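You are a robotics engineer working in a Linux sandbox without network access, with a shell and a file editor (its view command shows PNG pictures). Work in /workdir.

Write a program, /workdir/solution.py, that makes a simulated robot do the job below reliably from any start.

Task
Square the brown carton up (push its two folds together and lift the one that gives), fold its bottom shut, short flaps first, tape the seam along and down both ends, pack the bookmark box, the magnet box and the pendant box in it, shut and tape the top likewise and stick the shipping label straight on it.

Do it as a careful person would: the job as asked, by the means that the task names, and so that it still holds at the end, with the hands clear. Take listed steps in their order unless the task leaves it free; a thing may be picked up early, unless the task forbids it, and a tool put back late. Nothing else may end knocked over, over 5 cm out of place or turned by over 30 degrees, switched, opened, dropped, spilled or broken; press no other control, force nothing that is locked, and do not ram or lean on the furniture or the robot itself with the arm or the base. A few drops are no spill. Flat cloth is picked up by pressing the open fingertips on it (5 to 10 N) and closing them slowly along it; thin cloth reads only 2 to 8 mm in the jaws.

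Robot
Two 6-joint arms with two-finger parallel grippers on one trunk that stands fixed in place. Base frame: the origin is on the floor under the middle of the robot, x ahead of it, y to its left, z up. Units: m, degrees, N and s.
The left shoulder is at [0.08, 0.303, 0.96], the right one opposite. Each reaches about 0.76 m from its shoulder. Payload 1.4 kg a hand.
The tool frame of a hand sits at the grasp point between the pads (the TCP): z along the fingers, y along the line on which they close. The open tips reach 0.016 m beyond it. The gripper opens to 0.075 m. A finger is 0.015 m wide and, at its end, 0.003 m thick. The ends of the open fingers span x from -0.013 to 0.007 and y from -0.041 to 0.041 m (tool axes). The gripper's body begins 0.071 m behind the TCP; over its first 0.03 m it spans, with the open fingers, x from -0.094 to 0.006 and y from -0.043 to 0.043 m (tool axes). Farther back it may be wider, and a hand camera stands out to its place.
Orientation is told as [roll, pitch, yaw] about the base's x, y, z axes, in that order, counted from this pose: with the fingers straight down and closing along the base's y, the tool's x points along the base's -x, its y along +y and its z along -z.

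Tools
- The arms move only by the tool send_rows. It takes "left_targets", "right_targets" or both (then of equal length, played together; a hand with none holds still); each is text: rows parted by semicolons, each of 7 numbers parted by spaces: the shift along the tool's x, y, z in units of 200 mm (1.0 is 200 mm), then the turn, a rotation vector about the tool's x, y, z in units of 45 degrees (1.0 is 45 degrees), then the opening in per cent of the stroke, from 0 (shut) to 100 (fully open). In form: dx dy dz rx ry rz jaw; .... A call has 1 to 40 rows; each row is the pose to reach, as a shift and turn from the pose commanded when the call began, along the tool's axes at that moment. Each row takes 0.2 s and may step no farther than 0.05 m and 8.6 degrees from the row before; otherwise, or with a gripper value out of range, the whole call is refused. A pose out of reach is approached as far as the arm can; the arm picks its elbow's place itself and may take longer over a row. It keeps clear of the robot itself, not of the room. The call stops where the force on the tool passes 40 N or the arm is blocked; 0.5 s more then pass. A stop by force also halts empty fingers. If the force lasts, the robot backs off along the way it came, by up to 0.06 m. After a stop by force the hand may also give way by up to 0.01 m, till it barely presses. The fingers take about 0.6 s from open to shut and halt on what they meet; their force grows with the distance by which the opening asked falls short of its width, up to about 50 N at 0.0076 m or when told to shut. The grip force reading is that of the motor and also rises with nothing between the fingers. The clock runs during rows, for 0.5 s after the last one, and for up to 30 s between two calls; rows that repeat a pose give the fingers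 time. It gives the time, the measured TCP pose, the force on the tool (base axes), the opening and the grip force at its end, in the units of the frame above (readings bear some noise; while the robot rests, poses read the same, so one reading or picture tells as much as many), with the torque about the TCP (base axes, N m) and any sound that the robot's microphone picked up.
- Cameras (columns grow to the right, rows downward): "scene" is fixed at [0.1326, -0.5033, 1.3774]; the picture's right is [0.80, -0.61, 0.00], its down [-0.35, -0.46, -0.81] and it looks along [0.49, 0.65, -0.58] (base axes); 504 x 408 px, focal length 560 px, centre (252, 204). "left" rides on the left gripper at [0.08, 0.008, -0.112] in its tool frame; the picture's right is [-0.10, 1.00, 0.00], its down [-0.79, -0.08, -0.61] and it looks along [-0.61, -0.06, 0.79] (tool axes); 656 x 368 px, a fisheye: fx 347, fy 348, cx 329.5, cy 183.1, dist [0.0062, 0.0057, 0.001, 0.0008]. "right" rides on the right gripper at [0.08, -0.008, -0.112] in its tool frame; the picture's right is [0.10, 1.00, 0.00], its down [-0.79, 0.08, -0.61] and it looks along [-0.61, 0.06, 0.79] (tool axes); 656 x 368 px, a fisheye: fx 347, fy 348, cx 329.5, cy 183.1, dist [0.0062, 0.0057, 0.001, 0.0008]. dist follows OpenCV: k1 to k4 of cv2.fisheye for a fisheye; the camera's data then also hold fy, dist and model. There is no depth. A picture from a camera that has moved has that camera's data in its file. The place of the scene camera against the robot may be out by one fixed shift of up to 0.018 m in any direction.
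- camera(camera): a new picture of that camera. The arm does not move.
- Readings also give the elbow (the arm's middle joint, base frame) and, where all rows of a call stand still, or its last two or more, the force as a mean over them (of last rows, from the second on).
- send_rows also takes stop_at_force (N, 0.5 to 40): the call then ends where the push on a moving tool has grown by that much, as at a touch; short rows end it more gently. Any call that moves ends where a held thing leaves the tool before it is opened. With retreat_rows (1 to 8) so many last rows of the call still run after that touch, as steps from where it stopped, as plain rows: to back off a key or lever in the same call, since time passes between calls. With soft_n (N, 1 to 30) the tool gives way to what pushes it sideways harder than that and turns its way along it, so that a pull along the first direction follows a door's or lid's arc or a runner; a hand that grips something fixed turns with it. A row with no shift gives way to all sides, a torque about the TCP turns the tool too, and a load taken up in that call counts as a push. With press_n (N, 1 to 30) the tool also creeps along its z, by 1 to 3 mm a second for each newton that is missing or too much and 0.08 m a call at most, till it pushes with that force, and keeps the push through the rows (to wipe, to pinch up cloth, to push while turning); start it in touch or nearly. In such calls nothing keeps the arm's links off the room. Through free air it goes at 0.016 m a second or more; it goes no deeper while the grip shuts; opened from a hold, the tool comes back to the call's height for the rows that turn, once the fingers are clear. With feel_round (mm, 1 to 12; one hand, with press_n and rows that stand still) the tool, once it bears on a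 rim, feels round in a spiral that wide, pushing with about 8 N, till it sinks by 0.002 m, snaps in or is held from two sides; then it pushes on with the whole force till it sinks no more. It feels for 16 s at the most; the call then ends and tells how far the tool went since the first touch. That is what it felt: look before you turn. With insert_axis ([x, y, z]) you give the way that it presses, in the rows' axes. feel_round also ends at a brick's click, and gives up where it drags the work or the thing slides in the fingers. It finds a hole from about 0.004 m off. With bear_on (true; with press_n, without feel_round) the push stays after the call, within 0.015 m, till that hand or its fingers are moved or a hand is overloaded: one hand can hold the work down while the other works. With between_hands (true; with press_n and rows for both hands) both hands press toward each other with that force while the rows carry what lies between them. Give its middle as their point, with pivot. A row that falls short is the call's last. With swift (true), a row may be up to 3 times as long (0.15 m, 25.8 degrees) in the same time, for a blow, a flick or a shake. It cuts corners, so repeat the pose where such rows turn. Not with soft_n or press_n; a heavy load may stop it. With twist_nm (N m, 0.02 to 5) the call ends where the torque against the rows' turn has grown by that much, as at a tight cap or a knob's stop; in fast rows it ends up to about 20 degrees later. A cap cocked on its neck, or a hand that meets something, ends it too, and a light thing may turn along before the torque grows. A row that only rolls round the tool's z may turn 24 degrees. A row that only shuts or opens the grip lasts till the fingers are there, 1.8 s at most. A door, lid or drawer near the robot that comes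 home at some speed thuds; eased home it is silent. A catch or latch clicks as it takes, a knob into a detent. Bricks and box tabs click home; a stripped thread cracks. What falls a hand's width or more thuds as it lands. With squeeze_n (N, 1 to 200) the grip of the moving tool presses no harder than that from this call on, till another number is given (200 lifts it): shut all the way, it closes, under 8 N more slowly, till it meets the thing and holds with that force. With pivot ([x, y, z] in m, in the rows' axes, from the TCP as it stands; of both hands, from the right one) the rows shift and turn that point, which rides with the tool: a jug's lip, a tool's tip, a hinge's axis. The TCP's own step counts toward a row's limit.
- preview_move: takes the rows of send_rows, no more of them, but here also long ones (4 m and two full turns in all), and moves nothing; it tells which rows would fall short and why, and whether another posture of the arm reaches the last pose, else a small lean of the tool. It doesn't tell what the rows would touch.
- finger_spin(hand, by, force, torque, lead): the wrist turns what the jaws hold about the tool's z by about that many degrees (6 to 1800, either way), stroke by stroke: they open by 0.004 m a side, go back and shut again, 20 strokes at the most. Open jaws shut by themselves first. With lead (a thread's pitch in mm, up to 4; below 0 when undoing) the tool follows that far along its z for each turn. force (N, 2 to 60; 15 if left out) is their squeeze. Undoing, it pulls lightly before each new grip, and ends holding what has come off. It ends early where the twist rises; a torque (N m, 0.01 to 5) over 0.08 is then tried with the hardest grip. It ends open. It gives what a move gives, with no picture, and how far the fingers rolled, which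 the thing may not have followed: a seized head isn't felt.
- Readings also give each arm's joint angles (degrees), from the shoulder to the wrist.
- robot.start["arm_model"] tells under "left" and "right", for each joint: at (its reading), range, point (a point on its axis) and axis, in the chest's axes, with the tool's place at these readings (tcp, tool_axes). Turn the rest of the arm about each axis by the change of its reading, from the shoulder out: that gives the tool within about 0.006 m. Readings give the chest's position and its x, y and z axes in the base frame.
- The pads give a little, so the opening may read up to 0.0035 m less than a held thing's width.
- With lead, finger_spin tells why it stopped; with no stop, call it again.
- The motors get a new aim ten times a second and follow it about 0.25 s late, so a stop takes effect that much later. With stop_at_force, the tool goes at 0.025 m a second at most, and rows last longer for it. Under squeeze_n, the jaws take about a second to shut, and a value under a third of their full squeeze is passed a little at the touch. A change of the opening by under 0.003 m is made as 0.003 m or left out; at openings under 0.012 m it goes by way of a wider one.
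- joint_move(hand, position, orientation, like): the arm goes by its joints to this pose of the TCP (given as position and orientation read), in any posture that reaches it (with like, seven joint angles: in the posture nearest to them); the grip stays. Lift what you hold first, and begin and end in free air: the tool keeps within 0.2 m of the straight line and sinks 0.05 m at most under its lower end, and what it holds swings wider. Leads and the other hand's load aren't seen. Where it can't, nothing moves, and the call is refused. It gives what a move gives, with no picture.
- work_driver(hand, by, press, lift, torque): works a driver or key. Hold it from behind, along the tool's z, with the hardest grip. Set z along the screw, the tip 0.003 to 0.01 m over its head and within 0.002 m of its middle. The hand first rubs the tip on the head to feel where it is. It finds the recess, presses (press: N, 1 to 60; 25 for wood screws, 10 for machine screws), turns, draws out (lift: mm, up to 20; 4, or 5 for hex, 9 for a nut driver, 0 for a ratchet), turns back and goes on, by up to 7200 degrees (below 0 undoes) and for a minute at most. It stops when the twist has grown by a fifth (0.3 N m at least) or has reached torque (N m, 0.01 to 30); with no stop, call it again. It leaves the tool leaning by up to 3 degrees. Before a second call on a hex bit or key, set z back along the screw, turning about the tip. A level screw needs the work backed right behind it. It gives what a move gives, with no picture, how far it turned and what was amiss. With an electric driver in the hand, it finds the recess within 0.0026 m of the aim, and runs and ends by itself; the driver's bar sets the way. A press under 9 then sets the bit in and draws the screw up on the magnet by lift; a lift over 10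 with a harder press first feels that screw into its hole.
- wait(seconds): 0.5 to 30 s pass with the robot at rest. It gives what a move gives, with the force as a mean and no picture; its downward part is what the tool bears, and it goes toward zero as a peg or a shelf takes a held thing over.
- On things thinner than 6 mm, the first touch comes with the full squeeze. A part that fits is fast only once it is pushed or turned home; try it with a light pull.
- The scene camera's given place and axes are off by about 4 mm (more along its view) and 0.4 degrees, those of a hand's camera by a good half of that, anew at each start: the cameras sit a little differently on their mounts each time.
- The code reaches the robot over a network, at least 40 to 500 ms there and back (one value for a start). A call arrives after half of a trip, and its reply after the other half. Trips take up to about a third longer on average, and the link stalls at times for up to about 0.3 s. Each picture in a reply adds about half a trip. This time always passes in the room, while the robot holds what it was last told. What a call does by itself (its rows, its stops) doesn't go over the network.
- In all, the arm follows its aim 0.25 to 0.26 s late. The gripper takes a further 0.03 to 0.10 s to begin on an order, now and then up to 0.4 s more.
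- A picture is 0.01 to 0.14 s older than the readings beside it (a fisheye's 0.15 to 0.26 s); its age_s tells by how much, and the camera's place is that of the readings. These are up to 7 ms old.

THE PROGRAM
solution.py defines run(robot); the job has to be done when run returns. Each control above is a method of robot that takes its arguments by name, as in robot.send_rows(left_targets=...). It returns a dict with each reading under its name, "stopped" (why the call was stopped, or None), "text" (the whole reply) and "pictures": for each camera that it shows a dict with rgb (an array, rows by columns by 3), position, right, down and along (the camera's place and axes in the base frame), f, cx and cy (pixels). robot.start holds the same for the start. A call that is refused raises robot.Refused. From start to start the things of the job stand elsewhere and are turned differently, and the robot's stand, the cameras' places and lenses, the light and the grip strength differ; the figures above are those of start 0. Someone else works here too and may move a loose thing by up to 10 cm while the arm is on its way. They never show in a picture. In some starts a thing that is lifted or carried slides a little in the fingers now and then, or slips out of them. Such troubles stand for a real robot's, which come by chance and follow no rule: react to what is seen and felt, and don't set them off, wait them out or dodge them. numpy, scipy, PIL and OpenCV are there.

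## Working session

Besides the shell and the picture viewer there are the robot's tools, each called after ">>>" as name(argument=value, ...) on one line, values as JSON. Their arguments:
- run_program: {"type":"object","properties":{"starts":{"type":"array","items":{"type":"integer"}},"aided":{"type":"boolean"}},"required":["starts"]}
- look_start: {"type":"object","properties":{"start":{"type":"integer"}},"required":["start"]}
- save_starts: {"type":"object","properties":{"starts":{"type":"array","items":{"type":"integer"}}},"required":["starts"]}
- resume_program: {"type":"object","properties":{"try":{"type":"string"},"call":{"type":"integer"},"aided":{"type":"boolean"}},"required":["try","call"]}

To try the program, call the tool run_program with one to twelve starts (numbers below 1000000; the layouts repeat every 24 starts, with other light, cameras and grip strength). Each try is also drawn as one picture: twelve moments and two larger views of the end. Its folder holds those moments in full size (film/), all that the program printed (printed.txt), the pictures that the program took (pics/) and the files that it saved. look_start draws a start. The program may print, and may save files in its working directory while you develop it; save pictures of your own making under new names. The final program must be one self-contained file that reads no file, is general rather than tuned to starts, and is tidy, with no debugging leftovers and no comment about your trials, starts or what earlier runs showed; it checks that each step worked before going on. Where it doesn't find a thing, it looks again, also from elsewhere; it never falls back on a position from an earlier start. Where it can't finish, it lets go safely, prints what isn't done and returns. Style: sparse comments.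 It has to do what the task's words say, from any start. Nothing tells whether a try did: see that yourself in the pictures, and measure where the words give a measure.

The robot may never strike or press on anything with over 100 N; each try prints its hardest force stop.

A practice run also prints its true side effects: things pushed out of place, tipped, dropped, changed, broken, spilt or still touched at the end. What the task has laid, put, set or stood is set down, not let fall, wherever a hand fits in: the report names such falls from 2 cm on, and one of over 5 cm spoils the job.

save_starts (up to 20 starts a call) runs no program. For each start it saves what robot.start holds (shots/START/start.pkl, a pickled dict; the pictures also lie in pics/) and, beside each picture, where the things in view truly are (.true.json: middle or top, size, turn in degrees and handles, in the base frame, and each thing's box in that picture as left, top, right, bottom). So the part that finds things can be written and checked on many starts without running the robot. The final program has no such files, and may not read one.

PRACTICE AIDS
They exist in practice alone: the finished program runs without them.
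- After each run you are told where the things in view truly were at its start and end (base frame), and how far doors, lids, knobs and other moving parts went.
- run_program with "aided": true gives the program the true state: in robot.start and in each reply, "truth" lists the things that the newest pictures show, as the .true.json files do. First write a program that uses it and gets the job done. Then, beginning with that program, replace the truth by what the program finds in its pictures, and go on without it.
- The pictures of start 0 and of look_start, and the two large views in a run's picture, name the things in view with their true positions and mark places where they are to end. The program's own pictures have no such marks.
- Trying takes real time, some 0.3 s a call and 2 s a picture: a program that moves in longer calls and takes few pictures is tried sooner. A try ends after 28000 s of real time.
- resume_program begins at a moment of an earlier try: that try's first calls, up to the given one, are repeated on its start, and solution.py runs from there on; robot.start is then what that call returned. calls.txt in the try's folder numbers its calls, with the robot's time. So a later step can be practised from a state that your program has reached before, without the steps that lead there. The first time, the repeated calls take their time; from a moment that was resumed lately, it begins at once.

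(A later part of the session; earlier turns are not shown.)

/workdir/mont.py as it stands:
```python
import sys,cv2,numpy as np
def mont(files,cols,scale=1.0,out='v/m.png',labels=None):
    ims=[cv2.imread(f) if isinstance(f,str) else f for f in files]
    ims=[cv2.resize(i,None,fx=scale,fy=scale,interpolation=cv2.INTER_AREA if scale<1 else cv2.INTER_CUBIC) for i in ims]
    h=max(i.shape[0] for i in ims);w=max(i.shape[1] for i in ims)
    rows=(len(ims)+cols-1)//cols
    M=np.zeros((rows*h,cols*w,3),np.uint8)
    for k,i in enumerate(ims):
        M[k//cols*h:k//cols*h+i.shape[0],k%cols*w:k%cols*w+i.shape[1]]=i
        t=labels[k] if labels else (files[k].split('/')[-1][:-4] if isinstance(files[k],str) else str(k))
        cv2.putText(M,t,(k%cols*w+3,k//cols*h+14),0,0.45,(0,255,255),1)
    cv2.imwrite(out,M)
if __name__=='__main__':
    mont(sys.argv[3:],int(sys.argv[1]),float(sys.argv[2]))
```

```bash
cd /workdir; cat src/i_poses.py src/j_place.py
```

```text
# ---------------------------------------------------------------- hand poses
# A carton frame lies on the table; its x runs along the seam to the robot's right, its y away from the robot.

TIP = vec(-0.003, 0, 0.016)
FOLD_TILT = {"left": 30, "right": 24}
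FOLD_CORNER = {"left": 0.0028, "right": 0.0023}
FLOOR = 0.011


def up(T, height):
    return shifted(T, EZ * height)


def tip_at(point, R, spot=TIP):
    return pose(point - R @ spot, R)


def inward(C, hand):
    return -MIRROR[hand] * C[:3, 0]


def end_axes(C, hand, tilt, pitch, skew=0.0):
    """Shut fingers at the hand's end of the carton, tilted away from it and pitched toward the robot."""
    upright = aim(inward(C, hand) * sin(tilt) - EZ * cos(tilt), -C[:3, 1])
    return rot(EZ, -MIRROR[hand] * skew) @ rot(C[:3, 0], pitch) @ upright


def at_fold(C, hand, along, height, extra_tilt=0.0):
    R = end_axes(C, hand, FOLD_TILT[hand] + extra_tilt, 20, 12)
    corner = (0.007, 0.003 * np.sign(R[:, 1] @ inward(C, hand)), 0.016)
    return tip_at(apply(C, (along, 0, height + FOLD_CORNER[hand])), R, corner)


def fold_at(angle):
    """Where the right fold stands, along and over the flat carton, with the end walls at this angle."""
    return 0.11 + 0.15 * cos(angle), 0.15 * (sin(angle) - sin(2))


def before_fold(C, hand, height, angle=2):
    along, raised = (FOLD_A - 0.011, 0) if hand == "left" else vec(0.016, 0) + fold_at(angle)
    return at_fold(C, hand, along, raised + height)


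def on_flat(hand, along, across, pitch):
    """The shut fingers on top of the flat carton, in its frame."""
    return tip_at((along, across, np.interp(along, (FOLD_A, 0.04), (0.0068, 0.0122)) + 0.002), end_axes(np.eye(4), hand, 35, pitch))


def leaving_fold(C):
    return [at_fold(C, "left", along, height, 5) for along, height in ((-0.135, 0.04), (-0.17, 0.1), (-0.26, 0.16))]


def on_ridge(C, angle, force):
    """The right fingers on the raised fold while the end walls stand at this angle."""
    point = apply(C, (0.1145 + 0.15 * cos(angle), 0, 0.007 + 0.15 * sin(angle)))
    slant = max(0, 115 - angle)
    push = -(EZ * cos(slant) + C[:3, 0] * sin(slant)) * force
    return pushing("right", tip_at(point, end_axes(C, "right", -40, 28), (-0.003, 0, 0.003)), (push, point))


def on_end(C, hand, across, height, pitch, force=0.0, off=0.0, weight=0.0):
    """One fingertip on an end wall; two of them make a hinge."""
    R, n = end_axes(C, hand, 37, pitch, 3), inward(C, hand)
    point = apply(C, (0, across, height)) - n * (HALF_L + off)
    T = tip_at(point, R, TIP + (0, 0.003 * np.sign(R[:, 1] @ n), 0))
    return pushing(hand, T, (n * force + EZ * weight / 2, point))


FINGER_RIDGES = np.vstack([chain((x, s * 0.003, 0.016), (back, s * 0.0143, -0.025), 21) - TIP
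                           for x, back in ((0.006, 0.008), (-0.012, -0.05)) for s in (-1, 1)])


def on_flap(hand, hinge, inside, angle, radius, R, force=0.0, off=0.0):
    """The fingers against the outside of a flap that has turned inward by this angle."""
    outside, outward = EZ * sin(angle) - inside * cos(angle), inside * sin(angle) + EZ * cos(angle)
    ridges = FINGER_RIDGES @ R.T
    deepest = (ridges[ridges @ outward < 0.075 - radius] @ outside).min()
    point = hinge + outward * radius + outside * (0.0035 + off)
    return pushing(hand, tip_at(point - outside * deepest, R), (-outside * force, point))


def on_short_flap(C, hand, deck, angle, force=0.0, off=0.0):
    n = inward(C, hand)
    R = end_axes(C, hand, np.interp(angle, (0, 60, 110, 140), (30, 25, 14, 3)), 20)
    return on_flap(hand, apply(C, (0, -0.012, deck - 0.0065)) - n * 0.11, n, angle, 0.057, R, force, off)


def on_long_flap(C, hand, deck, angle, force=0.0, off=0.0):
    """The left hand pushes the near flap, the right hand hooks the far one."""
    s = MIRROR[hand]
    R = end_axes(C, hand, 36, np.interp(angle, (0, 70), (33, 20)))
    hinge = apply(C, (s * np.interp(angle, (30, 80), (0, 0.012)), s * 0.075, deck - 0.0022))
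    return on_flap(hand, hinge, -s * C[:3, 1], angle, 0.057, R, force, off)


def astride(C, height, force=0.0, along=-0.07):
    """The open left fingers on both long flaps."""
    point = apply(C, (along, 0, height))
    return pushing("left", tip_at(point, aim(C[:3, 0] - EZ, -C[:3, 0]), (0.007, 0, 0.016)), (-EZ * force, point))


def steadying(C, height, style, force=0.0):
    """The shut left fingers on the top, out of the gun's way."""
    along, across, bearing, slope, roll = style
    ahead, point = C[:3, 0] * cos(bearing) - C[:3, 1] * sin(bearing), apply(C, (along, across, height))
    R = aim(ahead * cos(slope) - EZ * sin(slope), -ahead) @ rot(EZ, roll)
    return pushing("left", tip_at(point, R), (-EZ * force, point))


# The gun's frame lies on the table under it. It is turned with one grasp and worked with the other.
GUN_WEIGHT, GUN_MASS, ROLLER = 4.7, vec(0.025, -0.005, 0.026), vec(0.1415, -0.0505, 0.029)
TURNING = pose((-0.058, -0.018, 0.024), aim(EX * sin(25) - EZ * cos(25), -EX))
WORKING = pose((-0.046, -0.018, 0.024), aim(-EZ, EX))
GUN_GRASPS = [TURNING, WORKING] + [pose((-0.058, -0.018, 0.024), aim(EX * sin(a) - EZ * cos(a), -EX)) for a in (0, 40)]
GUN_BALLS = np.vstack([chain((-0.145, -0.018, 0.029, 0.017), (-0.02, -0.018, 0.029, 0.017), 6),
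                       [(0.037 + 0.03 * cos(a), 0.0075 + 0.03 * sin(a), 0.029, 0.029) for a in range(0, 360, 45)],
                       [(0.095, -0.035, 0.029, 0.029), (*ROLLER, 0.024)]])


def bearing_gun(G, grasp, *loads):
    return pushing("right", G @ grasp, (EZ * GUN_WEIGHT, apply(G, GUN_MASS)), *loads)


def rolling(C, along, height, lean):
    """The gun with its roller's axle at this place over the seam, its handle leaning to the left."""
    u = C[:3, 0]
    x, y = u * sin(lean) - EZ * cos(lean), u * cos(lean) + EZ * sin(lean)
    return tip_at(apply(C, (along, 0, height)), np.column_stack([x, y, np.cross(x, y)]), ROLLER)


def taping(C, along, height, lean, force=0.0, bearing=90.0, turn=0.0):
    """The right hand's pose for it; bearing tells from where the roller presses: 0 right, 90 above, 180 left."""
    G = turned(rolling(C, along, height, lean), apply(C, (along, 0, 0)), EZ, turn)
    return bearing_gun(G, WORKING, (-(C[:3, 0] * cos(bearing) + EZ * sin(bearing)) * force, apply(G, ROLLER)))


def box_balls(name):
    size = BOXES[name][1]
    r = size[2] / 2
    xs, ys = [np.linspace(-1, 1, math.ceil(s / r / 2) + 1) * (s / 2 - 0.7 * r) for s in size[:2]]
    return np.array([(x, y, r, r) for x in xs for y in ys])


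def box_grasp(name, turn, lean, offset=0.0):
    """The hand in a box's frame; it leans toward its camera's side and grips that much off the middle."""
    tips = 0.008 if name == "bookmark" else 0.012
    height = tips + 0.016 * cos(lean) + max(0.008 * sin(lean), -0.013 * sin(lean))
    return flat_pose(0, 0, turn, 0) @ pose((offset, 0, height), aim(-EZ * cos(lean) - EX * sin(lean), EX))


def pressing(point, bearing, tilt, side):
    """Shut fingers with the long edge of their tip on a level face."""
    ahead = vec(cos(bearing), sin(bearing), 0)
    return tip_at(point, aim(ahead * sin(tilt) - EZ * cos(tilt), side * np.cross(EZ, ahead)))


PACKING_OFFSET = 0.016
# Across the carton, the level set on, and the hand's tilt toward the robot, which lifts the wrist over the far flap.
SEATS = {"bookmark": (0.041, FLOOR, 18), "magnet": (-0.023, FLOOR, 0), "pendant": (-0.016, FLOOR + 0.032, 0)}


def packing_way(C, name, lean):
    """Poses of the right hand from above the flaps down to the box's seat; the heel goes in before the camera."""
    across, floor, tilt = SEATS[name]
    held = box_grasp(name, 0, lean, PACKING_OFFSET)
    reach = BOXES[name][1] / 2
    height = floor + held[2, 3] * cos(tilt) + 0.6 * reach[1] * sin(tilt) + 0.4 * reach[0] * abs(sin(lean + 7))
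    height = max(height, 0.047 - 0.1 * sin(tilt))
    keys = ((0.03, 0.005, 0.235, 18), (0.03, 0.003, 0.17, 8), (0.03, 0, 0.115, tilt / 2), (0.014, across * 0.8, 0.09, tilt),
            (0.014, across, max(0.072, height + 0.008), tilt), (PACKING_OFFSET, across, height, tilt))
    return [C @ pose((a, b, z), rot(EX, t) @ box_grasp(name, 0, -7)[:3, :3]) for a, b, z, t in keys]


LABEL_PLACE, LABEL_JAW = vec(0, -0.029, SHUT.height), 0.036


def label_axes(twist, pitch, roll=0.0):
    return rot(EZ, twist) @ aim(EX * cos(pitch) - EZ * sin(pitch), -EY) @ rot(EZ, roll)


def peeling(label, twist, pitch, roll):
    """The left hand's poses: before the label's free end, on it, and on the way out and up."""
    keys = ((0.047, 0.012), (0.03, 0), (0, 0), (0.032, 0.005), (0.06, 0.052), (0.06, 0.124))
    return [label @ tip_at((0.015 - LABEL_HALF[0] - out, 0, FEEDER_TOP + height),
                           label_axes(twist, pitch, roll * (0.3 + out / 0.08)), (0, 0, 0.016)) for out, height in keys]


def laying(C, twist):
    """Its poses as it lays the label on the near flap, and as it leaves."""
    keys = ((-0.045, 0.11), (-0.043, 0.067), (-0.05, 0.042), (-0.057, 0.015), (-0.09, 0.022), (-0.14, 0.07))
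    return [C @ pose(LABEL_PLACE + (along, 0, height), label_axes(twist, 20)) for along, height in keys]
# ---------------------------------------------------------------- the work place

BODY = [Block(pose((-0.1, 0, 0.45)), (0.25, 0.6, 0.45)), Block(pose((-0.1, 0, 0.45)), (0.273, 0.6, 0.42)),
        Block(pose((-0.05, 0, 1.1)), (0.09, 0.1, 0.4))]
GUN_PARTS = (((-0.085, -0.018, 0.029), (0.07, 0.013, 0.029)), ((0.037, 0.0075, 0.029), (0.053, 0.053, 0.029)),
             ((0.12, -0.04, 0.029), (0.035, 0.025, 0.029)))
FLAT_BULK = ((0.075, 0, 0.006), (0.185, FLAP_END, 0.006))


def rest_pose(hand):
    return arm_frames(hand, vec(4, 0, 92, 68, 90, 0))[-1]


def lying(T, size):
    return Block(up(T, size[2] / 2), np.asarray(size) / 2)


def gun_blocks(G):
    return [Block(G @ pose(centre), half) for centre, half in GUN_PARTS]


def beside(balls, blocks):
    return min([1.0] + [float((b.distance(balls[:, :3]) - balls[:, 3]).min()) for b in blocks])


def footprint(C, hand, T):
    """The room, lined up with the frame C, that a hand at T takes near the table."""
    balls = placed(inv(C), np.vstack([arm_balls(hand, T, 0), placed(T, tip_balls(0))]))
    low = balls[balls[:, 2] - balls[:, 3] < 0.048]
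    a, b = (low[:, :3] - low[:, 3:]).min(0), (low[:, :3] + low[:, 3:]).max(0)
    return Block(C @ pose((a + b) / 2), (b - a) / 2 + (0.004, 0.004, 0.1))


def first_good(options, score, enough):
    """The first option that scores enough, else the best; and its score."""
    best = (None, -1.0)
    for option in options:
        value = score(option)
        if value > best[1]:
            best = (option, value)
        if value >= enough:
            break
    return best


class Place:
    """What stands where, how to look at it, and free travel between it."""

    def __init__(self, robot):
        self.rig = Rig(robot)
        self.boxes, self.gun, self.label, self.carton = {}, None, None, None
        self.form, self.shear, self.bulk = None, 88.0, FLAT_BULK
        self.edge, self.wall, self.back = None, 0.41, 0.39
        self.load, self.carried, self.station = dict.fromkeys(HANDS), None, None
        self.gun_home = self.gun_turned = self.bending = None

    def blocks(self, *skip):
        out = BODY + [Block(pose((0.4, self.wall + 0.5, 1.0)), (1.0, 0.5, 1.0)),
                      Block(self.edge @ pose((self.back, 0, 0), rot(EY, 20)) @ pose((0.2, 0, 0.1)), (0.2, 0.32, 0.25))]
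        out += [lying(T, BOXES[name][1]) for name, T in self.boxes.items() if name not in skip]
        if self.gun is not None and "gun" not in skip:
            out += gun_blocks(self.gun)
        if self.label is not None and "label" not in skip:
            out += [lying(self.label @ pose((0.026, 0, 0)), (0.12, 0.118, FEEDER_TOP)), Block(up(self.label, FEEDER_TOP), (*LABEL_HALF, 0))]
        if self.carton is not None and "carton" not in skip:
            out.append(Block(self.carton @ pose(self.bulk[0]), self.bulk[1]))
        return out

    def on_table(self, points):
        """How far the points stay behind the table's front edge."""
        return float(apply(inv(self.edge), points[..., :3])[..., 0].min())

    def slack(self, hand, poses, blocks, jaw=0.0, partner=None):
        """The least clearance (m) over some poses; a degree of room in the joints counts as 2 mm."""
        least = room(hand, *poses) * 0.002
        for T in poses if least > 0 else ():
            balls = arm_balls(hand, T, jaw)
            least = min(least, clearance(balls, blocks), beside(placed(T, tip_balls(jaw)), blocks),
                        1.0 if partner is None else apart(balls, partner))
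            if least > 0 and beside(balls, BODY) < 0.045:
                # The robot keeps clear of itself by its own readings.
                least = min(least, beside(arm_balls(hand, self.rig.corrected(hand, T, -1), jaw), BODY))
        return least

    def partner(self, hand):
        h, rig = other(hand), self.rig
        balls = arm_balls(h, rig.at[h], rig.jaw[h])
        return balls if self.load[h] is None else np.vstack([balls, placed(rig.at[h], self.load[h])])

    def travel(self, hand, goal, jaw=None, extra=()):
        rig, load, blocks, stops = self.rig, self.load[hand], self.blocks() + list(extra), 0
        for attempt in range(5):
            way = free_way(hand, rig.cmd[hand], goal, blocks, self.partner(hand), load, rig.jaw[hand] if jaw is None else jaw, stops)
            stop = rig.move(speed=0.2 if load is None else 0.14, turn=40, jaw=jaw, **{hand: way})
            off = gap(rig.at[hand], goal)
            held_up = stop or off[0] > 0.035 or off[1] > 10
            if off[0] > 0.005 and load is None or held_up: print("  travel off", hand, stop, np.round(off, 3), (rig.at[hand] - goal)[:3, 3])  # DEBUG
            if not held_up and (off[0] < 0.008 or load is not None or attempt > stops):
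                return
            rig.resync(hand)
            if held_up:
                stops += 1
                steps = [shifted(rig.cmd[hand], 0.025 * unit(d)) for d in itertools.product((-1, 0, 1), (-1, 0, 1), (0, 1)) if any(d)]
                rig.move(speed=0.06, **{hand: max(steps, key=lambda T: self.slack(hand, [T], blocks, rig.jaw[hand], self.partner(hand)))})
        raise Failed(f"the {hand} arm does not get through")

    def rest(self, *hands):
        for h in hands:
            if max(gap(self.rig.cmd[h], rest_pose(h))) > 0.01:
                self.travel(h, rest_pose(h), jaw=0.0)

    def back_off(self):
        rig = self.rig
        rig.resync(*HANDS)
        rig.move(speed=0.06, **{h: up(rig.at[h], 0.04) for h in HANDS})

    def snapshot(self, hand):
        self.rig.wait(0.5)
        return self.rig.look(hand)

    def view_from(self, hand, target, distances=(0.22, 0.3), elevations=(50, 90), near=None, avoid=(), extra=(), show=None, side=EZ):
        """A picture of a point from its given side, in a posture close to near and far from the pictures in avoid."""
        blocks, partner = self.blocks() + list(extra), self.partner(hand)
        q = solve_arm(hand, self.rig.cmd[hand] if near is None else near)[0]

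        def cost(T):
            eye = apply(T, CAMERA)
            return (np.abs(solve_arm(hand, T)[0] - q).max() + 600 * max(0, 0.52 - unit(eye - target) @ side)
                    + (0 if show is None else 250 * (1 - in_sight(T, show)))
                    + sum(1500 * max(0, 0.15 - norm(eye - v.T[:3, 3])) for v in avoid))

        for T in sorted(viewpoints(hand, target, distances, elevations, 4000, 0 if show is None else 32), key=cost):
            if self.slack(hand, [T], blocks, partner=partner) > 0.02:
                self.travel(hand, T, jaw=0.0, extra=extra)
                return [self.snapshot(hand)]
        return []

    def seek(self, finder, name, hand, target, views=(), **where):
        """Run a finder on the given pictures, then on new ones from further places."""
        views = list(views)
        found = finder(views) if views else None
        for attempt in range(4):
            if found is not None:
                return found
            if attempt == 2:
                where.update(distances=(0.3, 0.45), elevations=(35, 90))
            views += self.view_from(hand, target, avoid=views, **where)
            found = finder(views[-1:]) if views else None
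            if found is None and attempt:
                found = finder(views + [self.rig.look("scene")])
        if found is None:
            raise Failed(f"the {name} is not to be seen")
        return found

    def hunt(self, finder, name, near, views=(), extra=()):
        """Like seek, but all over the table, beginning near a point."""
        views = list(views)
        spots = [apply(self.edge, (x, y, 0)) for x in (0.1, 0.3) for y in (-0.42, -0.14, 0.14, 0.36)]
        spots = [near] + sorted(spots, key=lambda spot: norm(spot - near))
        found = finder(views) if views else None
        while found is None and spots:
            spot = spots.pop(0)
            hand = HANDS[int(spot[1] < 0)]
            self.rest(other(hand))
            new = self.view_from(hand, spot, (0.28, 0.42), (42, 90), extra=extra)
            views += new
            found = finder(new) if new else None
            found = finder(views) if found is None and len(views) > 1 else found
        if found is None:
            raise Failed(f"the {name} is not to be seen")
        return found

    def inspect(self, finder, name, hand, grasp, target, jaw):
        """Find a thing anew from close by, if possible with the hand already turned for its grasp."""
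        T, views = tip_at(target, grasp[:3, :3], (-0.03, 0, 0.105)), []
        if unit(apply(T, CAMERA) - target)[2] > 0.65 and self.slack(hand, [T], self.blocks(), jaw, self.partner(hand)) > 0.012:
            self.travel(hand, T, jaw=jaw)
            views = [self.snapshot(hand)]
        return self.seek(finder, name, hand, target, views, near=up(grasp, 0.08))

    def set_carton(self, T, form):
        self.carton, self.form = T, form
        self.bulk = ((0, 0, form.half[2]), form.half + 0.003)

    def view_carton(self, hand, finder):
        near = on_end(self.carton, hand, -0.02, self.form.height + 0.03, 20, off=0.05)
        end = MIRROR[hand] * HALF_L
        show = [(end, y, z) for y in (-0.04, 0.04) for z in np.linspace(0.02, self.form.height - 0.02, 4)]
        show += [self.form.half * (x, y, z) for x in (-1, 1) for y in (-1, 1) for z in (0, 2)]
        return self.seek(finder, "carton", hand, apply(self.carton, (0, 0, self.form.half[2])), distances=(0.33, 0.42),
                         elevations=(32, 55), near=near, show=apply(self.carton, show), side=-inward(self.carton, hand))

    def measure(self, *hands):
        """Find the opened carton anew with each of these hands; returns each picture with its own finding."""
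        def finder(views):
            T, shear, share = find_carton(views[-1], self.form, self.carton)
            if share > 0.4:
                self.carton = T
            return (views[-1], T, shear) if share > 0.6 and views[-1].name in HANDS else None

        for _ in range(2):
            before, found = self.carton, []
            for h in hands:
                found.append(self.view_carton(h, finder))
            self.carton, self.shear = blend(found[0][1], found[-1][1], 0.5), (found[0][2] + found[-1][2]) / 2
            if gap(before, self.carton)[0] < 0.04:
                break
        return [f[:2] for f in found]

    def survey(self):
        rig = self.rig
        views = [rig.look(c, data) for c, data in rig.robot.start["pictures"].items()]
        clutter = [Block(pose((0.8, 0, TABLE)), (0.6, 1.0, FEEDER_TOP))]
        for _ in range(3):
            flat = spot_flat(views)
            if flat is None:
                rig.move(**{h: rest_pose(h) for h in HANDS})
                views = [rig.look(c) for c in ("scene",) + HANDS]
                continue
            self.edge = find_table_edge(views, flat)
            if self.edge is None:
                self.edge = flat @ flat_pose(0.075, -FLAP_END, 90, 0)
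            self.rest("right", "left")
            views = [self.snapshot(h) for h in HANDS]
            for h in HANDS:
                blocks, partner = self.blocks() + clutter, self.partner(h)
                poses = [T for T in viewpoints(h, apply(flat, FLAT_BULK[0]), (0.29, 0.38), (50, 90), 2500)
                         if abs(T[:3, 1] @ flat[:3, 0]) > 0.45 and self.slack(h, [T], blocks, partner=partner) > 0.022]
                for T in varied(h, poses, 9, rig.cmd[h]) if poses else ():
                    self.travel(h, T, extra=clutter)
                    views.append(self.snapshot(h))
                self.travel(h, rest_pose(h), extra=clutter)
            views.append(rig.look("scene"))
            self.carton, sound = adjust(rig, views, flat)
            if sound:
                break
            views = views[-1:] + [rig.look(c) for c in HANDS]
        else:
            raise Failed("the flat carton cannot be measured")
        edge = find_table_edge(views, self.carton)
        self.edge = self.edge if edge is None else edge
        left, right = apply(self.edge, (0.22, 0.32, 0)), apply(self.edge, (0.25, -0.35, 0))
        self.label = self.hunt(find_label, "label", left + self.edge[:3, 0] * 0.1, views, clutter)
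        for name in BOXES:
            self.boxes[name] = self.hunt(lambda v: find_box(v, name), name + " box", left, views, clutter)
        self.gun = self.hunt(find_gun, "tape gun", right, views, clutter)
        self.widen()

    def widen(self):
        """The wall and the leaflet lie beyond all things."""
        corners = [apply(T, BOXES[name][1] * (a, b, 0)) for name, T in self.boxes.items() for a in (-0.5, 0.5) for b in (-0.5, 0.5)]
        self.wall = max(self.wall, max(p[1] for p in corners + [apply(self.label, (0, 0.06, 0))]) + 0.07)
        self.back = max(self.back, apply(inv(self.edge), corners)[:, 0].max() + 0.03)
```

```bash
cd /workdir; sed -n 380,490p src/m_job.py; cat runs/071_start58/printed.txt | tail -30; ls runs/071_start58/pics | tail -20
```

```text
            self.travel("left", peeling(self.label, *grasp)[0], jaw=LABEL_JAW)
            close = fit_label([self.snapshot("left")], self.label)
            print("   label", grasp, value, None if close is None else (inv(self.label) @ close)[:3, 3])  # DEBUG
            if close is None or gap(close, self.label)[0] > 0.02:
                continue
            way = peeling(close, *grasp)
            rig.move(left=way[1:3], speed=0.04, hold=2)
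            rig.play({"left": [(way[2], 0.0)] * 7}, squeeze_n=200)
            st(rig, "shut", ["left"]); self.snapshot("left")  # DEBUG
            rig.move(left=way[3:], speed=0.04)
            if fit_label([self.snapshot("left")], close, (12, 8, 5, 3)) is None:
                return laying(self.carton, grasp[0])
        raise Failed("the label cannot be taken")

    def lay_label(self):
        rig, C, way = self.rig, self.carton, self.take_label()

        def dab(along, across, height, force=0.0):
            point = apply(C, LABEL_PLACE + (along, across, height))
            return pushing("right", tip_at(point, end_axes(C, "right", 25, 8)), (-EZ * force, point))

        self.travel("right", dab(0.14, 0, 0.07), jaw=0.0)
        self.load["left"] = np.array([(x, 0, z, 0.025) for x in (-0.02, 0.02) for z in (0.03, 0.07, 0.1)])
        self.travel("left", way[0])
        self.load["left"] = None
        rig.move(left=way[1:4], speed=0.03, hold=2)
        rig.move(right=[dab(0.03, 0, 0.025), dab(0.03, 0, 0.003), dab(0.03, 0, 0, 5)], speed=0.05, hold=2)
        rig.release("left", 0.008)
        rig.move(left=way[4:], speed=0.04)
        self.rest("left")
        dabs = [dab(0.03, 0, 0.01)]
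        for along, across in ((0, 0), (-0.04, 0.02), (-0.04, -0.02), (0, -0.02), (0.042, -0.02), (0.042, 0.02), (0, 0.02)):
            dabs += [dab(along, across, 0.008), dab(along, across, 0, 6), dab(along, across, 0, 6), dab(along, across, 0.008)]
        rig.move(right=dabs + [dab(0.08, 0, 0.06)], speed=0.05)

    def stick_label(self):
        for _ in range(3):
            places = [self.carton] + [self.station @ flat_pose(0, 0, turn, 0) for turn in (0, 10, -10, 18, -18)]
            place = first_good(places, lambda C: self.label_grasp(C)[1], 0.01)[0]
            if place is not self.carton:
                self.station = place
                self.settle()
            self.rest("right")
            self.measure("left")
            self.lay_label()
            middle, views = apply(self.carton, LABEL_PLACE), []
            for _ in range(2):
                views += self.view_from("right", middle, elevations=(65, 90), avoid=views)
                if views and white_at(views[-1], middle):
                    return
        raise Failed("the label does not stay on the carton")

    def recover(self):
        """Find the thing that has slipped from the fingers."""
        hand, name = self.carried[:2]
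        below = self.rig.at[hand][:3, 3] * (1, 1, 0) + EZ * TABLE
        self.load[hand], self.carried = None, None
        self.back_off()
        self.rest(other(hand))
        if name == "gun":
            self.gun = self.hunt(find_gun, "tape gun", below)
        elif not (self.form is OPEN and self.lies_inside(name)):
            self.boxes[name] = self.hunt(lambda views: find_box(views, name), name + " box", below)

    def attempt(self, step):
        for _ in range(4):
            try:
                return step()
            except Slipped:
                print("  SLIPPED", self.carried and self.carried[1], self.rig.at["right"][:3, 3])  # DEBUG
                self.recover()
        raise Failed("things keep slipping from the fingers")

    def let_go(self):
        self.back_off()
        if self.carried and self.carried[1] == "gun":
            self.put_gun(self.carried[2])
        elif self.carried:
            self.set_down(*self.carried)
        self.rest("right", "left")

    def steps(self):
        yield "finding the things", self.survey
        yield "making room", self.make_room
        yield "squaring the carton up", self.square
        yield "standing it bottom up", self.stand_up
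        yield "shutting its bottom", lambda: self.shut(UPTURNED)
        yield "taping its bottom", lambda: self.seal(UPTURNED)
        yield "turning it over", self.turn_over
        for name in BOXES:
            yield f"packing the {name} box", lambda name=name: self.pack(name)
        yield "shutting its top", lambda: (self.settle(), self.shut(SHUT))
        yield "taping its top", lambda: self.seal(SHUT)
        yield "putting the tape gun back", lambda: self.turn_gun(self.gun_home)
        yield "sticking the label on", self.stick_label
        yield "clearing the hands", lambda: self.rest("right", "left")


def run(robot):
    job = Job(robot)
    steps = list(job.steps())
    try:
        while steps:
            job.attempt(steps[0][1])
            steps.pop(0)
    except Exception as reason:
        print(f"Stopped: {reason}. Not done: {', '.join(name for name, _ in steps)}.")
        try:
            job.let_go()
        except Exception as reason:
            print(f"The hands are not clear: {reason}.")
Stopped: the tape gun is not to be seen. Not done: taping its top, putting the tape gun back, sticking the label on, clearing the hands.
640_scene.json
640_scene.png
643_right.json
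643_right.png
649_right.json
649_right.png
652_right.json
652_right.png
655_right.json
655_right.png
656_scene.json
656_scene.png
659_right.json
659_right.png
660_scene.json
660_scene.png
663_right.json
663_right.png
664_scene.json
664_scene.png
```

```bash
cd /workdir; ls runs/071_start58/ runs/071_start58/pics | tail -45 | tr '\n' ' '; echo; sed -n '615,640p' runs/071_start58/calls.txt | cut -c1-220; cat src/d_rig.py
```

```text
583_right.png 587_right.json 587_right.png 593_right.json 593_right.png 596_right.json 596_right.png 599_right.json 599_right.png 610_right.json 610_right.png 613_right.json 613_right.png 616_right.json 616_right.png 624_left.json 624_left.png 630_right.json 630_right.png 633_right.json 633_right.png 636_right.json 636_right.png 639_right.json 639_right.png 640_scene.json 640_scene.png 643_right.json 643_right.png 649_right.json 649_right.png 652_right.json 652_right.png 655_right.json 655_right.png 656_scene.json 656_scene.png 659_right.json 659_right.png 660_scene.json 660_scene.png 663_right.json 663_right.png 664_scene.json 664_scene.png 
# ---------------------------------------------------------------- motion

class Rig:
    """Both arms, moved by absolute poses."""

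    def __init__(self, robot):
        self.robot = robot
        self.cmd, self.asked, self.at, self.read, self.cast = {}, {}, {}, {}, {}
        self.offset = {h: np.zeros((2, 6)) for h in HANDS}
        self.mount = {c: np.eye(4) for c in HANDS + ("scene",)}
        self.held, self.gentle, self.heard = dict.fromkeys(HANDS, 0.0), set(), ""
        self.take(robot.start)
        self.resync(*HANDS)
        self.jaw = {h: self.opening(h) for h in HANDS}

    def resync(self, *hands):
        for h in hands:
            self.cmd[h], self.asked[h] = self.at[h].copy(), self.read[h].copy()

    def corrected(self, hand, T, sign=1.0):
        """The true pose for a read one, or (sign -1) the pose to ask for."""
        q = solve_arm(hand, T)[0]
        fixed, sag = self.offset[hand]
        return arm_frames(hand, q + sign * (fixed + sag * levers(hand, q)))[-1] @ inv(arm_frames(hand, q)[-1]) @ T

    def recount(self):
        self.cmd = {h: self.corrected(h, self.asked[h]) for h in HANDS}
        self.take(self.last)

    def take(self, reply):
        if "left_position" in reply:
            self.last = reply
            self.heard += str(reply.get("heard") or "")
            for h in HANDS:
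                self.read[h] = pose(reply[h + "_position"], from_rpy(reply[h + "_orientation"]))
                self.at[h] = self.corrected(h, self.read[h])
        return reply

    def opening(self, hand):
        return float(self.last[hand + "_opening"])

    def check_grips(self):
        for h, width in self.held.items():
            if self.jaw[h] == 0 and self.opening(h) < max(width - 0.005, width / 3):
                self.held[h] = 0.0
                self.resync(*HANDS)
                raise Slipped(f"the {h} hand has lost its load")

    def force(self, hand):
        return np.array(self.last[hand + "_force"], float)

    def look(self, camera, data=None):
        if data is None:
            data = self.robot.camera(camera=camera)["pictures"][camera]
        view = View(data, self.cast.get(camera))
        self.cast.setdefault(camera, view.cast)
        view.name, view.given, view.read = camera, view.T.copy(), self.read.get(camera)
        if camera in HANDS:
            for part in hand_hulls(self.opening(camera)):
                view.hide_hull(apply(view.read, part))
        self.repose(view)
        for h in HANDS:
            if h != camera:
                view.hide_balls(arm_balls(h, self.at[h], self.opening(h)))
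                view.hide_hull(apply(self.at[h], np.vstack(hand_hulls(self.opening(h)))))
        return view

    def repose(self, view):
        view.T = view.given @ self.mount[view.name]
        if view.name in HANDS:
            view.T = self.corrected(view.name, view.read) @ inv(view.read) @ view.T

    def wait(self, seconds):
        self.take(self.robot.wait(seconds=seconds))

    def play(self, tracks, **options):
        """Send per-hand lists of (pose, opening), one entry a row."""
        emptied = {h for h in self.gentle & set(tracks) if not self.held[h]}
        if emptied:
            options, self.gentle = {"squeeze_n": 200, **options}, self.gentle - emptied
        n = max(len(t) for t in tracks.values())
        tracks = {h: list(t) + [t[-1]] * (n - len(t)) for h, t in tracks.items()}
        size = math.ceil(n / math.ceil(n / 40))
        for first in range(0, n, size):
            args, ends = {}, {}
            for h, track in tracks.items():
                rows, ask, back = [], self.asked[h], inv(self.asked[h])
                for T, jaw in track[first:first + size]:
                    if room(h, self.corrected(h, T, -1)) < 0: print("OUT OF REACH", h, solve_arm(h, T)[0].round())  # DEBUG
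                    goal = within_reach(h, self.corrected(h, T, -1))
                    ask = blend(ask, goal, 1 / max(1.0, *np.divide(gap(ask, goal), (0.049, 8.5))))
                    D = back @ ask
                    row = [*D[:3, 3] / 0.2, *np.degrees(logm(D[:3, :3])) / 45, np.clip(jaw / STROKE * 100, 0, 100)]
                    rows.append(" ".join(f"{v:.5f}" for v in row))
                args[h + "_targets"], ends[h] = "; ".join(rows), (T, ask, jaw)
            reply = self.take(self.robot.send_rows(**args, **options))
            for h, end in ends.items():
                self.cmd[h], self.asked[h], self.jaw[h] = end
            self.check_grips()
            if reply["stopped"]:
                self.wait(0.5)
                self.resync(*HANDS)
                return reply["stopped"]
            short = [h for h in HANDS if f"{h} hand out of reach" in reply["text"]]
            if short:
                self.resync(*short)
                return "out of reach"
        return None

    def move(self, speed=0.12, turn=35.0, hold=0, jaw=None, options=None, **paths):
        """Lead hands through lists of poses; lists of equal length are kept in step."""
        paths = {h: [self.cmd[h]] + (p if isinstance(p, list) else [p]) for h, p in paths.items()}
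        legs = max(len(p) for p in paths.values())
        paths = {h: p + [p[-1]] * (legs - len(p)) for h, p in paths.items()}
        cost = [0.0]
        for i in range(1, legs):
            gaps = np.array([gap(p[i - 1], p[i]) for p in paths.values()])
            cost.append(cost[-1] + max(1e-6, (gaps / (min(speed * 0.2, 0.045), min(turn * 0.2, 8.0))).max()))
        n = max(1, math.ceil(cost[-1]))
        marks = np.interp(np.arange(1, n + 1) * cost[-1] / n, cost, np.arange(legs))
        tracks = {}
        for h, p in paths.items():
            want = jaw.get(h, self.jaw[h]) if isinstance(jaw, dict) else self.jaw[h] if jaw is None else jaw
            tracks[h] = []
            for m in marks:
                i = min(int(m), legs - 2)
                tracks[h].append((blend(p[i], p[i + 1], m - i), want))
            tracks[h] += [tracks[h][-1]] * hold
        return self.play(tracks, **(options or {}))

    def grip(self, hand, squeeze):
        """Shut the jaws with this force; returns their opening."""
        self.play({hand: [(self.cmd[hand], 0.0)] * 7}, squeeze_n=squeeze)
        self.held[hand] = self.opening(hand)
        self.gentle.add(hand)
        return self.held[hand]

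    def release(self, hand, width):
        self.play({hand: [(self.cmd[hand], width)] * 3})
        self.held[hand] = 0.0
```

```bash
cd /workdir; python3 mont.py 2 1.0 runs/071_start58/pics/633_right.png runs/071_start58/pics/636_right.png runs/071_start58/pics/639_right.png runs/071_start58/pics/643_right.png 2>&1 | tail -1; ls runs/071_start58/pics | awk -F_ '$1>620' | grep png | tr '\n' ' '
```

```text
624_left.png 630_right.png 633_right.png 636_right.png 639_right.png 640_scene.png 643_right.png 649_right.png 652_right.png 655_right.png 656_scene.png 659_right.png 660_scene.png 663_right.png 664_scene.png 
```

```bash
cd /workdir; ls runs/071_start58/; wc -l runs/071_start58/calls.txt; tail -60 runs/071_start58/calls.txt | cut -c1-200 | head -40; python3 mont.py 2 1.0 runs/071_start58/pics/616_right.png runs/071_start58/pics/630_right.png runs/071_start58/pics/633_right.png runs/071_start58/pics/636_right.png
```

```text
calls.txt
film
film.png
pics
printed.txt
solution.py
610 runs/071_start58/calls.txt
551 1127.9 s send_rows
552 1130.3 s send_rows
553 1131.6 s wait
554 1131.7 s camera
555 1134.6 s send_rows
556 1135.7 s wait
557 1135.7 s camera
558 1138.8 s send_rows
559 1139.9 s wait
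560 1140.0 s camera
561 1141.7 s send_rows
562 1144.8 s send_rows
563 1147.0 s send_rows
564 1148.8 s send_rows
565 1152.2 s send_rows
566 1153.2 s wait
567 1153.3 s camera
568 1160.8 s send_rows
569 1162.2 s send_rows
570 1164.2 s send_rows
571 1167.0 s send_rows
572 1168.1 s wait
573 1168.2 s camera
574 1174.7 s send_rows
575 1175.8 s wait
576 1175.8 s camera
577 1178.6 s send_rows
578 1179.7 s wait
579 1179.8 s camera
580 1186.6 s send_rows
581 1187.7 s wait
582 1187.8 s camera
583 1188.3 s camera
584 1195.2 s send_rows
585 1196.3 s wait
586 1196.4 s camera
587 1198.6 s send_rows
588 1206.6 s send_rows
589 1208.8 s send_rows
590 1209.8 s send_rows
```

View /workdir/v/m.png

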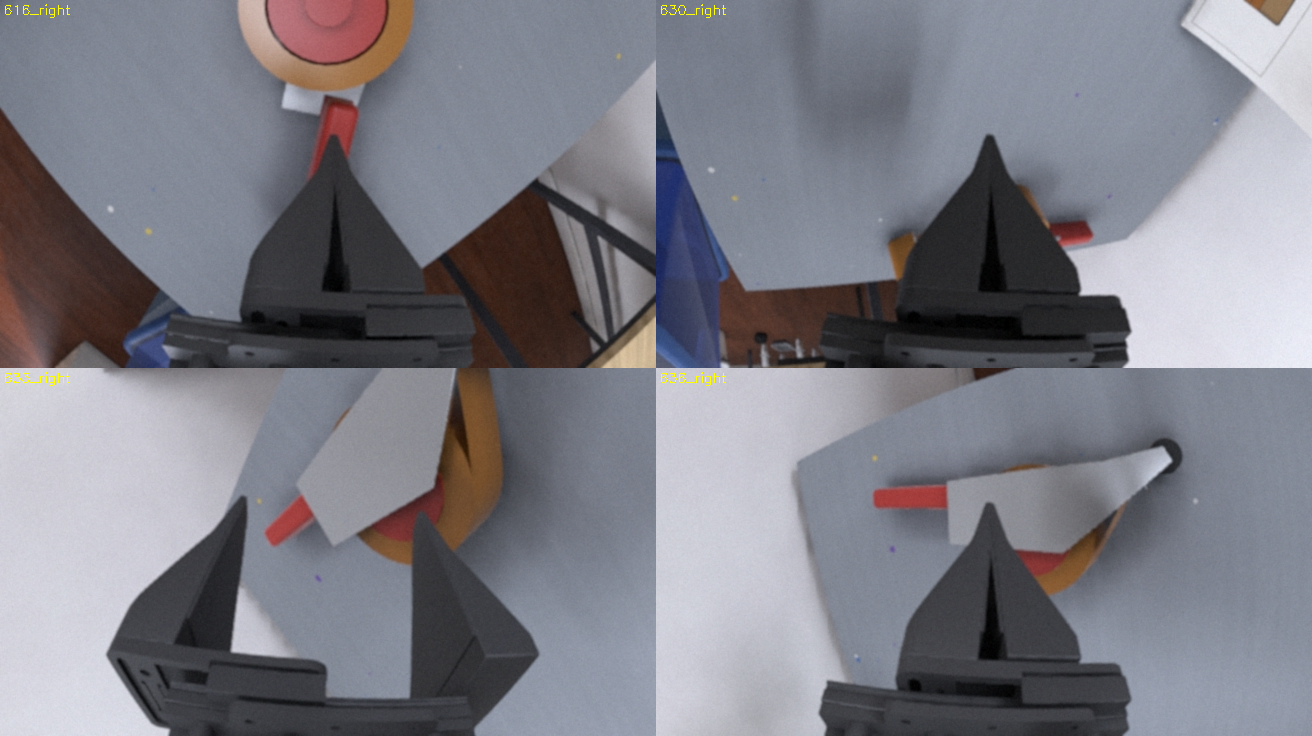

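```bash
cd /workdir; python3 mont.py 2 1.0 runs/071_start58/pics/639_right.png runs/071_start58/pics/643_right.png runs/071_start58/pics/649_right.png runs/071_start58/pics/652_right.png runs/071_start58/pics/655_right.png runs/071_start58/pics/659_right.png; ls runs/071_start58/film
```

```text
00_0s.png
01_48s.png
02_80s.png
03_144s.png
04_212s.png
05_335s.png
06_519s.png
07_678s.png
08_838s.png
09_1034s.png
10_1188s.png
11_1235s.png
```

View /workdir/v/m.png

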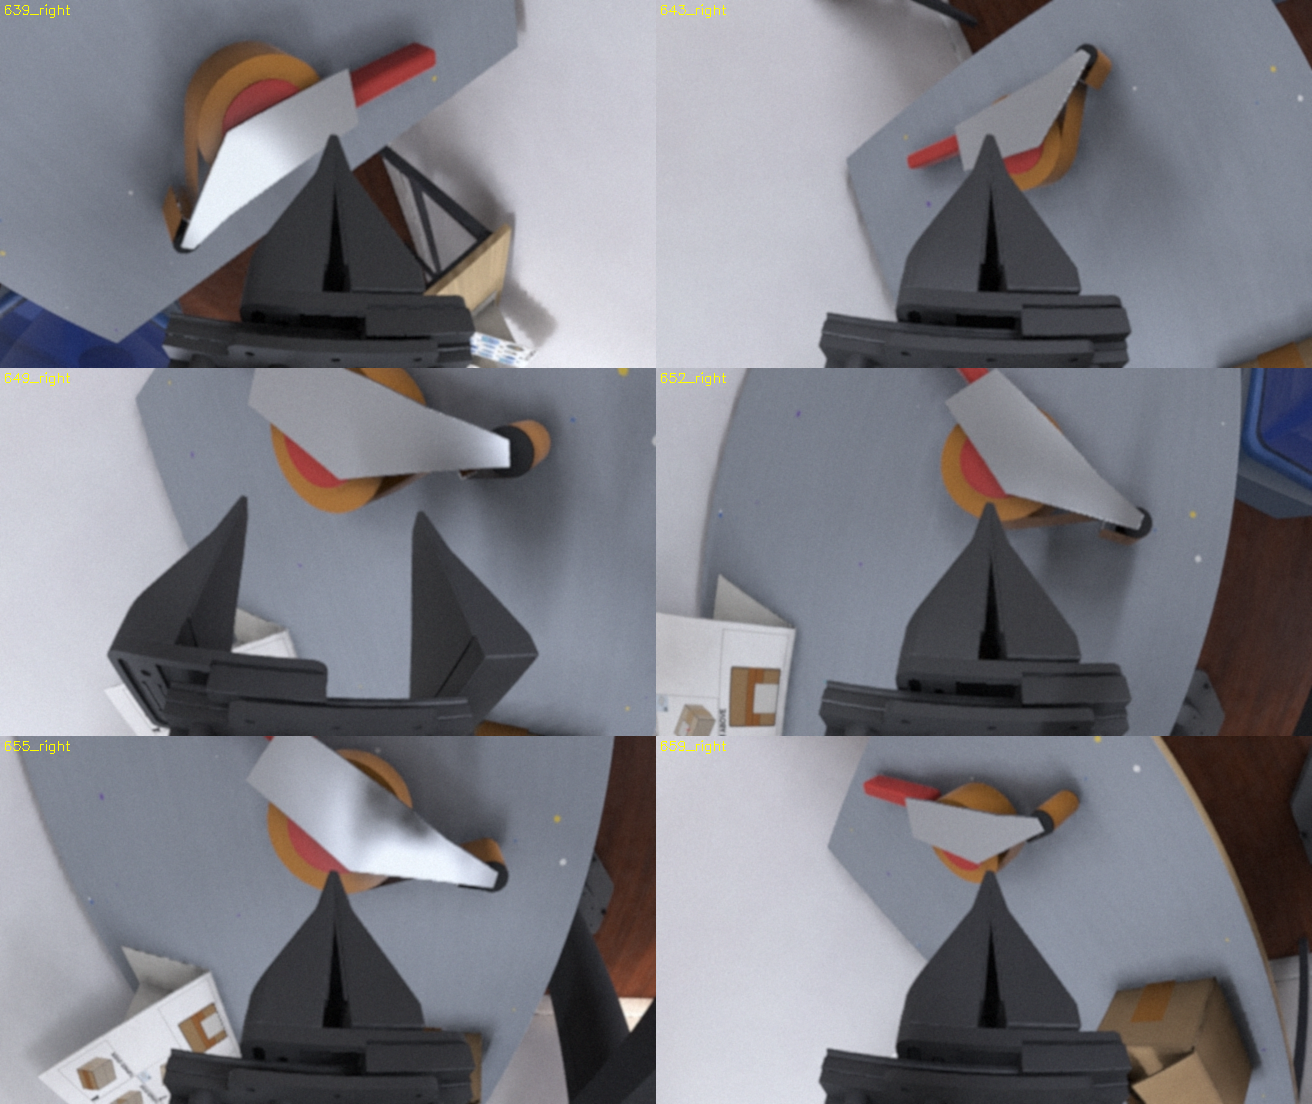

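```bash
cd /workdir; cp -r src src_ctx14; ./go.sh; cat solution.py | head -20; cat go.sh; cat sl.sh
```

```text
import sys; sys.path.insert(0,'/workdir')
from dev import *
def run(robot):
    devrun(robot)
#!/bin/bash
# go.sh [rundir tag [upto]]
cd /workdir
if [ -z "$1" ]; then A=""; else R=$(basename $(ls -d runs/$1_* | head -1)); [ -n "$4" ] && R=$1_start$4; A=",('$R','$2'),${3:-99}"; python3 -c "
import sys; sys.path.insert(0,'/workdir')
from dev import *
print('$R call',pickle.load(open('/workdir/runs/$R/state_$2.pkl','rb'))[0])"; fi
cat > solution.py <<E
import sys; sys.path.insert(0,'/workdir')
from dev import *
def run(robot):
    devrun(robot$A)
E
#!/bin/bash
# sl.sh RUN START [from-step] : compact log
cd /workdir; sed -n "/^-- ${3:-0} /,\$p" runs/$1_start$2/log.txt | grep -v "${X:-@@@}\|goal [1-7]\|'heard': 'rip\|'heard': 'snap\|      lW\|\[#.*([0-9]\|cpu \|calib\|/dev.py\|in attempt\|Traceback\|felt\|span" | sed 's/np.float64//g; s/  */ /g; s/ | [bmp] -\?[0-9].*gun/ gun/' | cut -c1-${W:-170} | tail -${T:-200}
```

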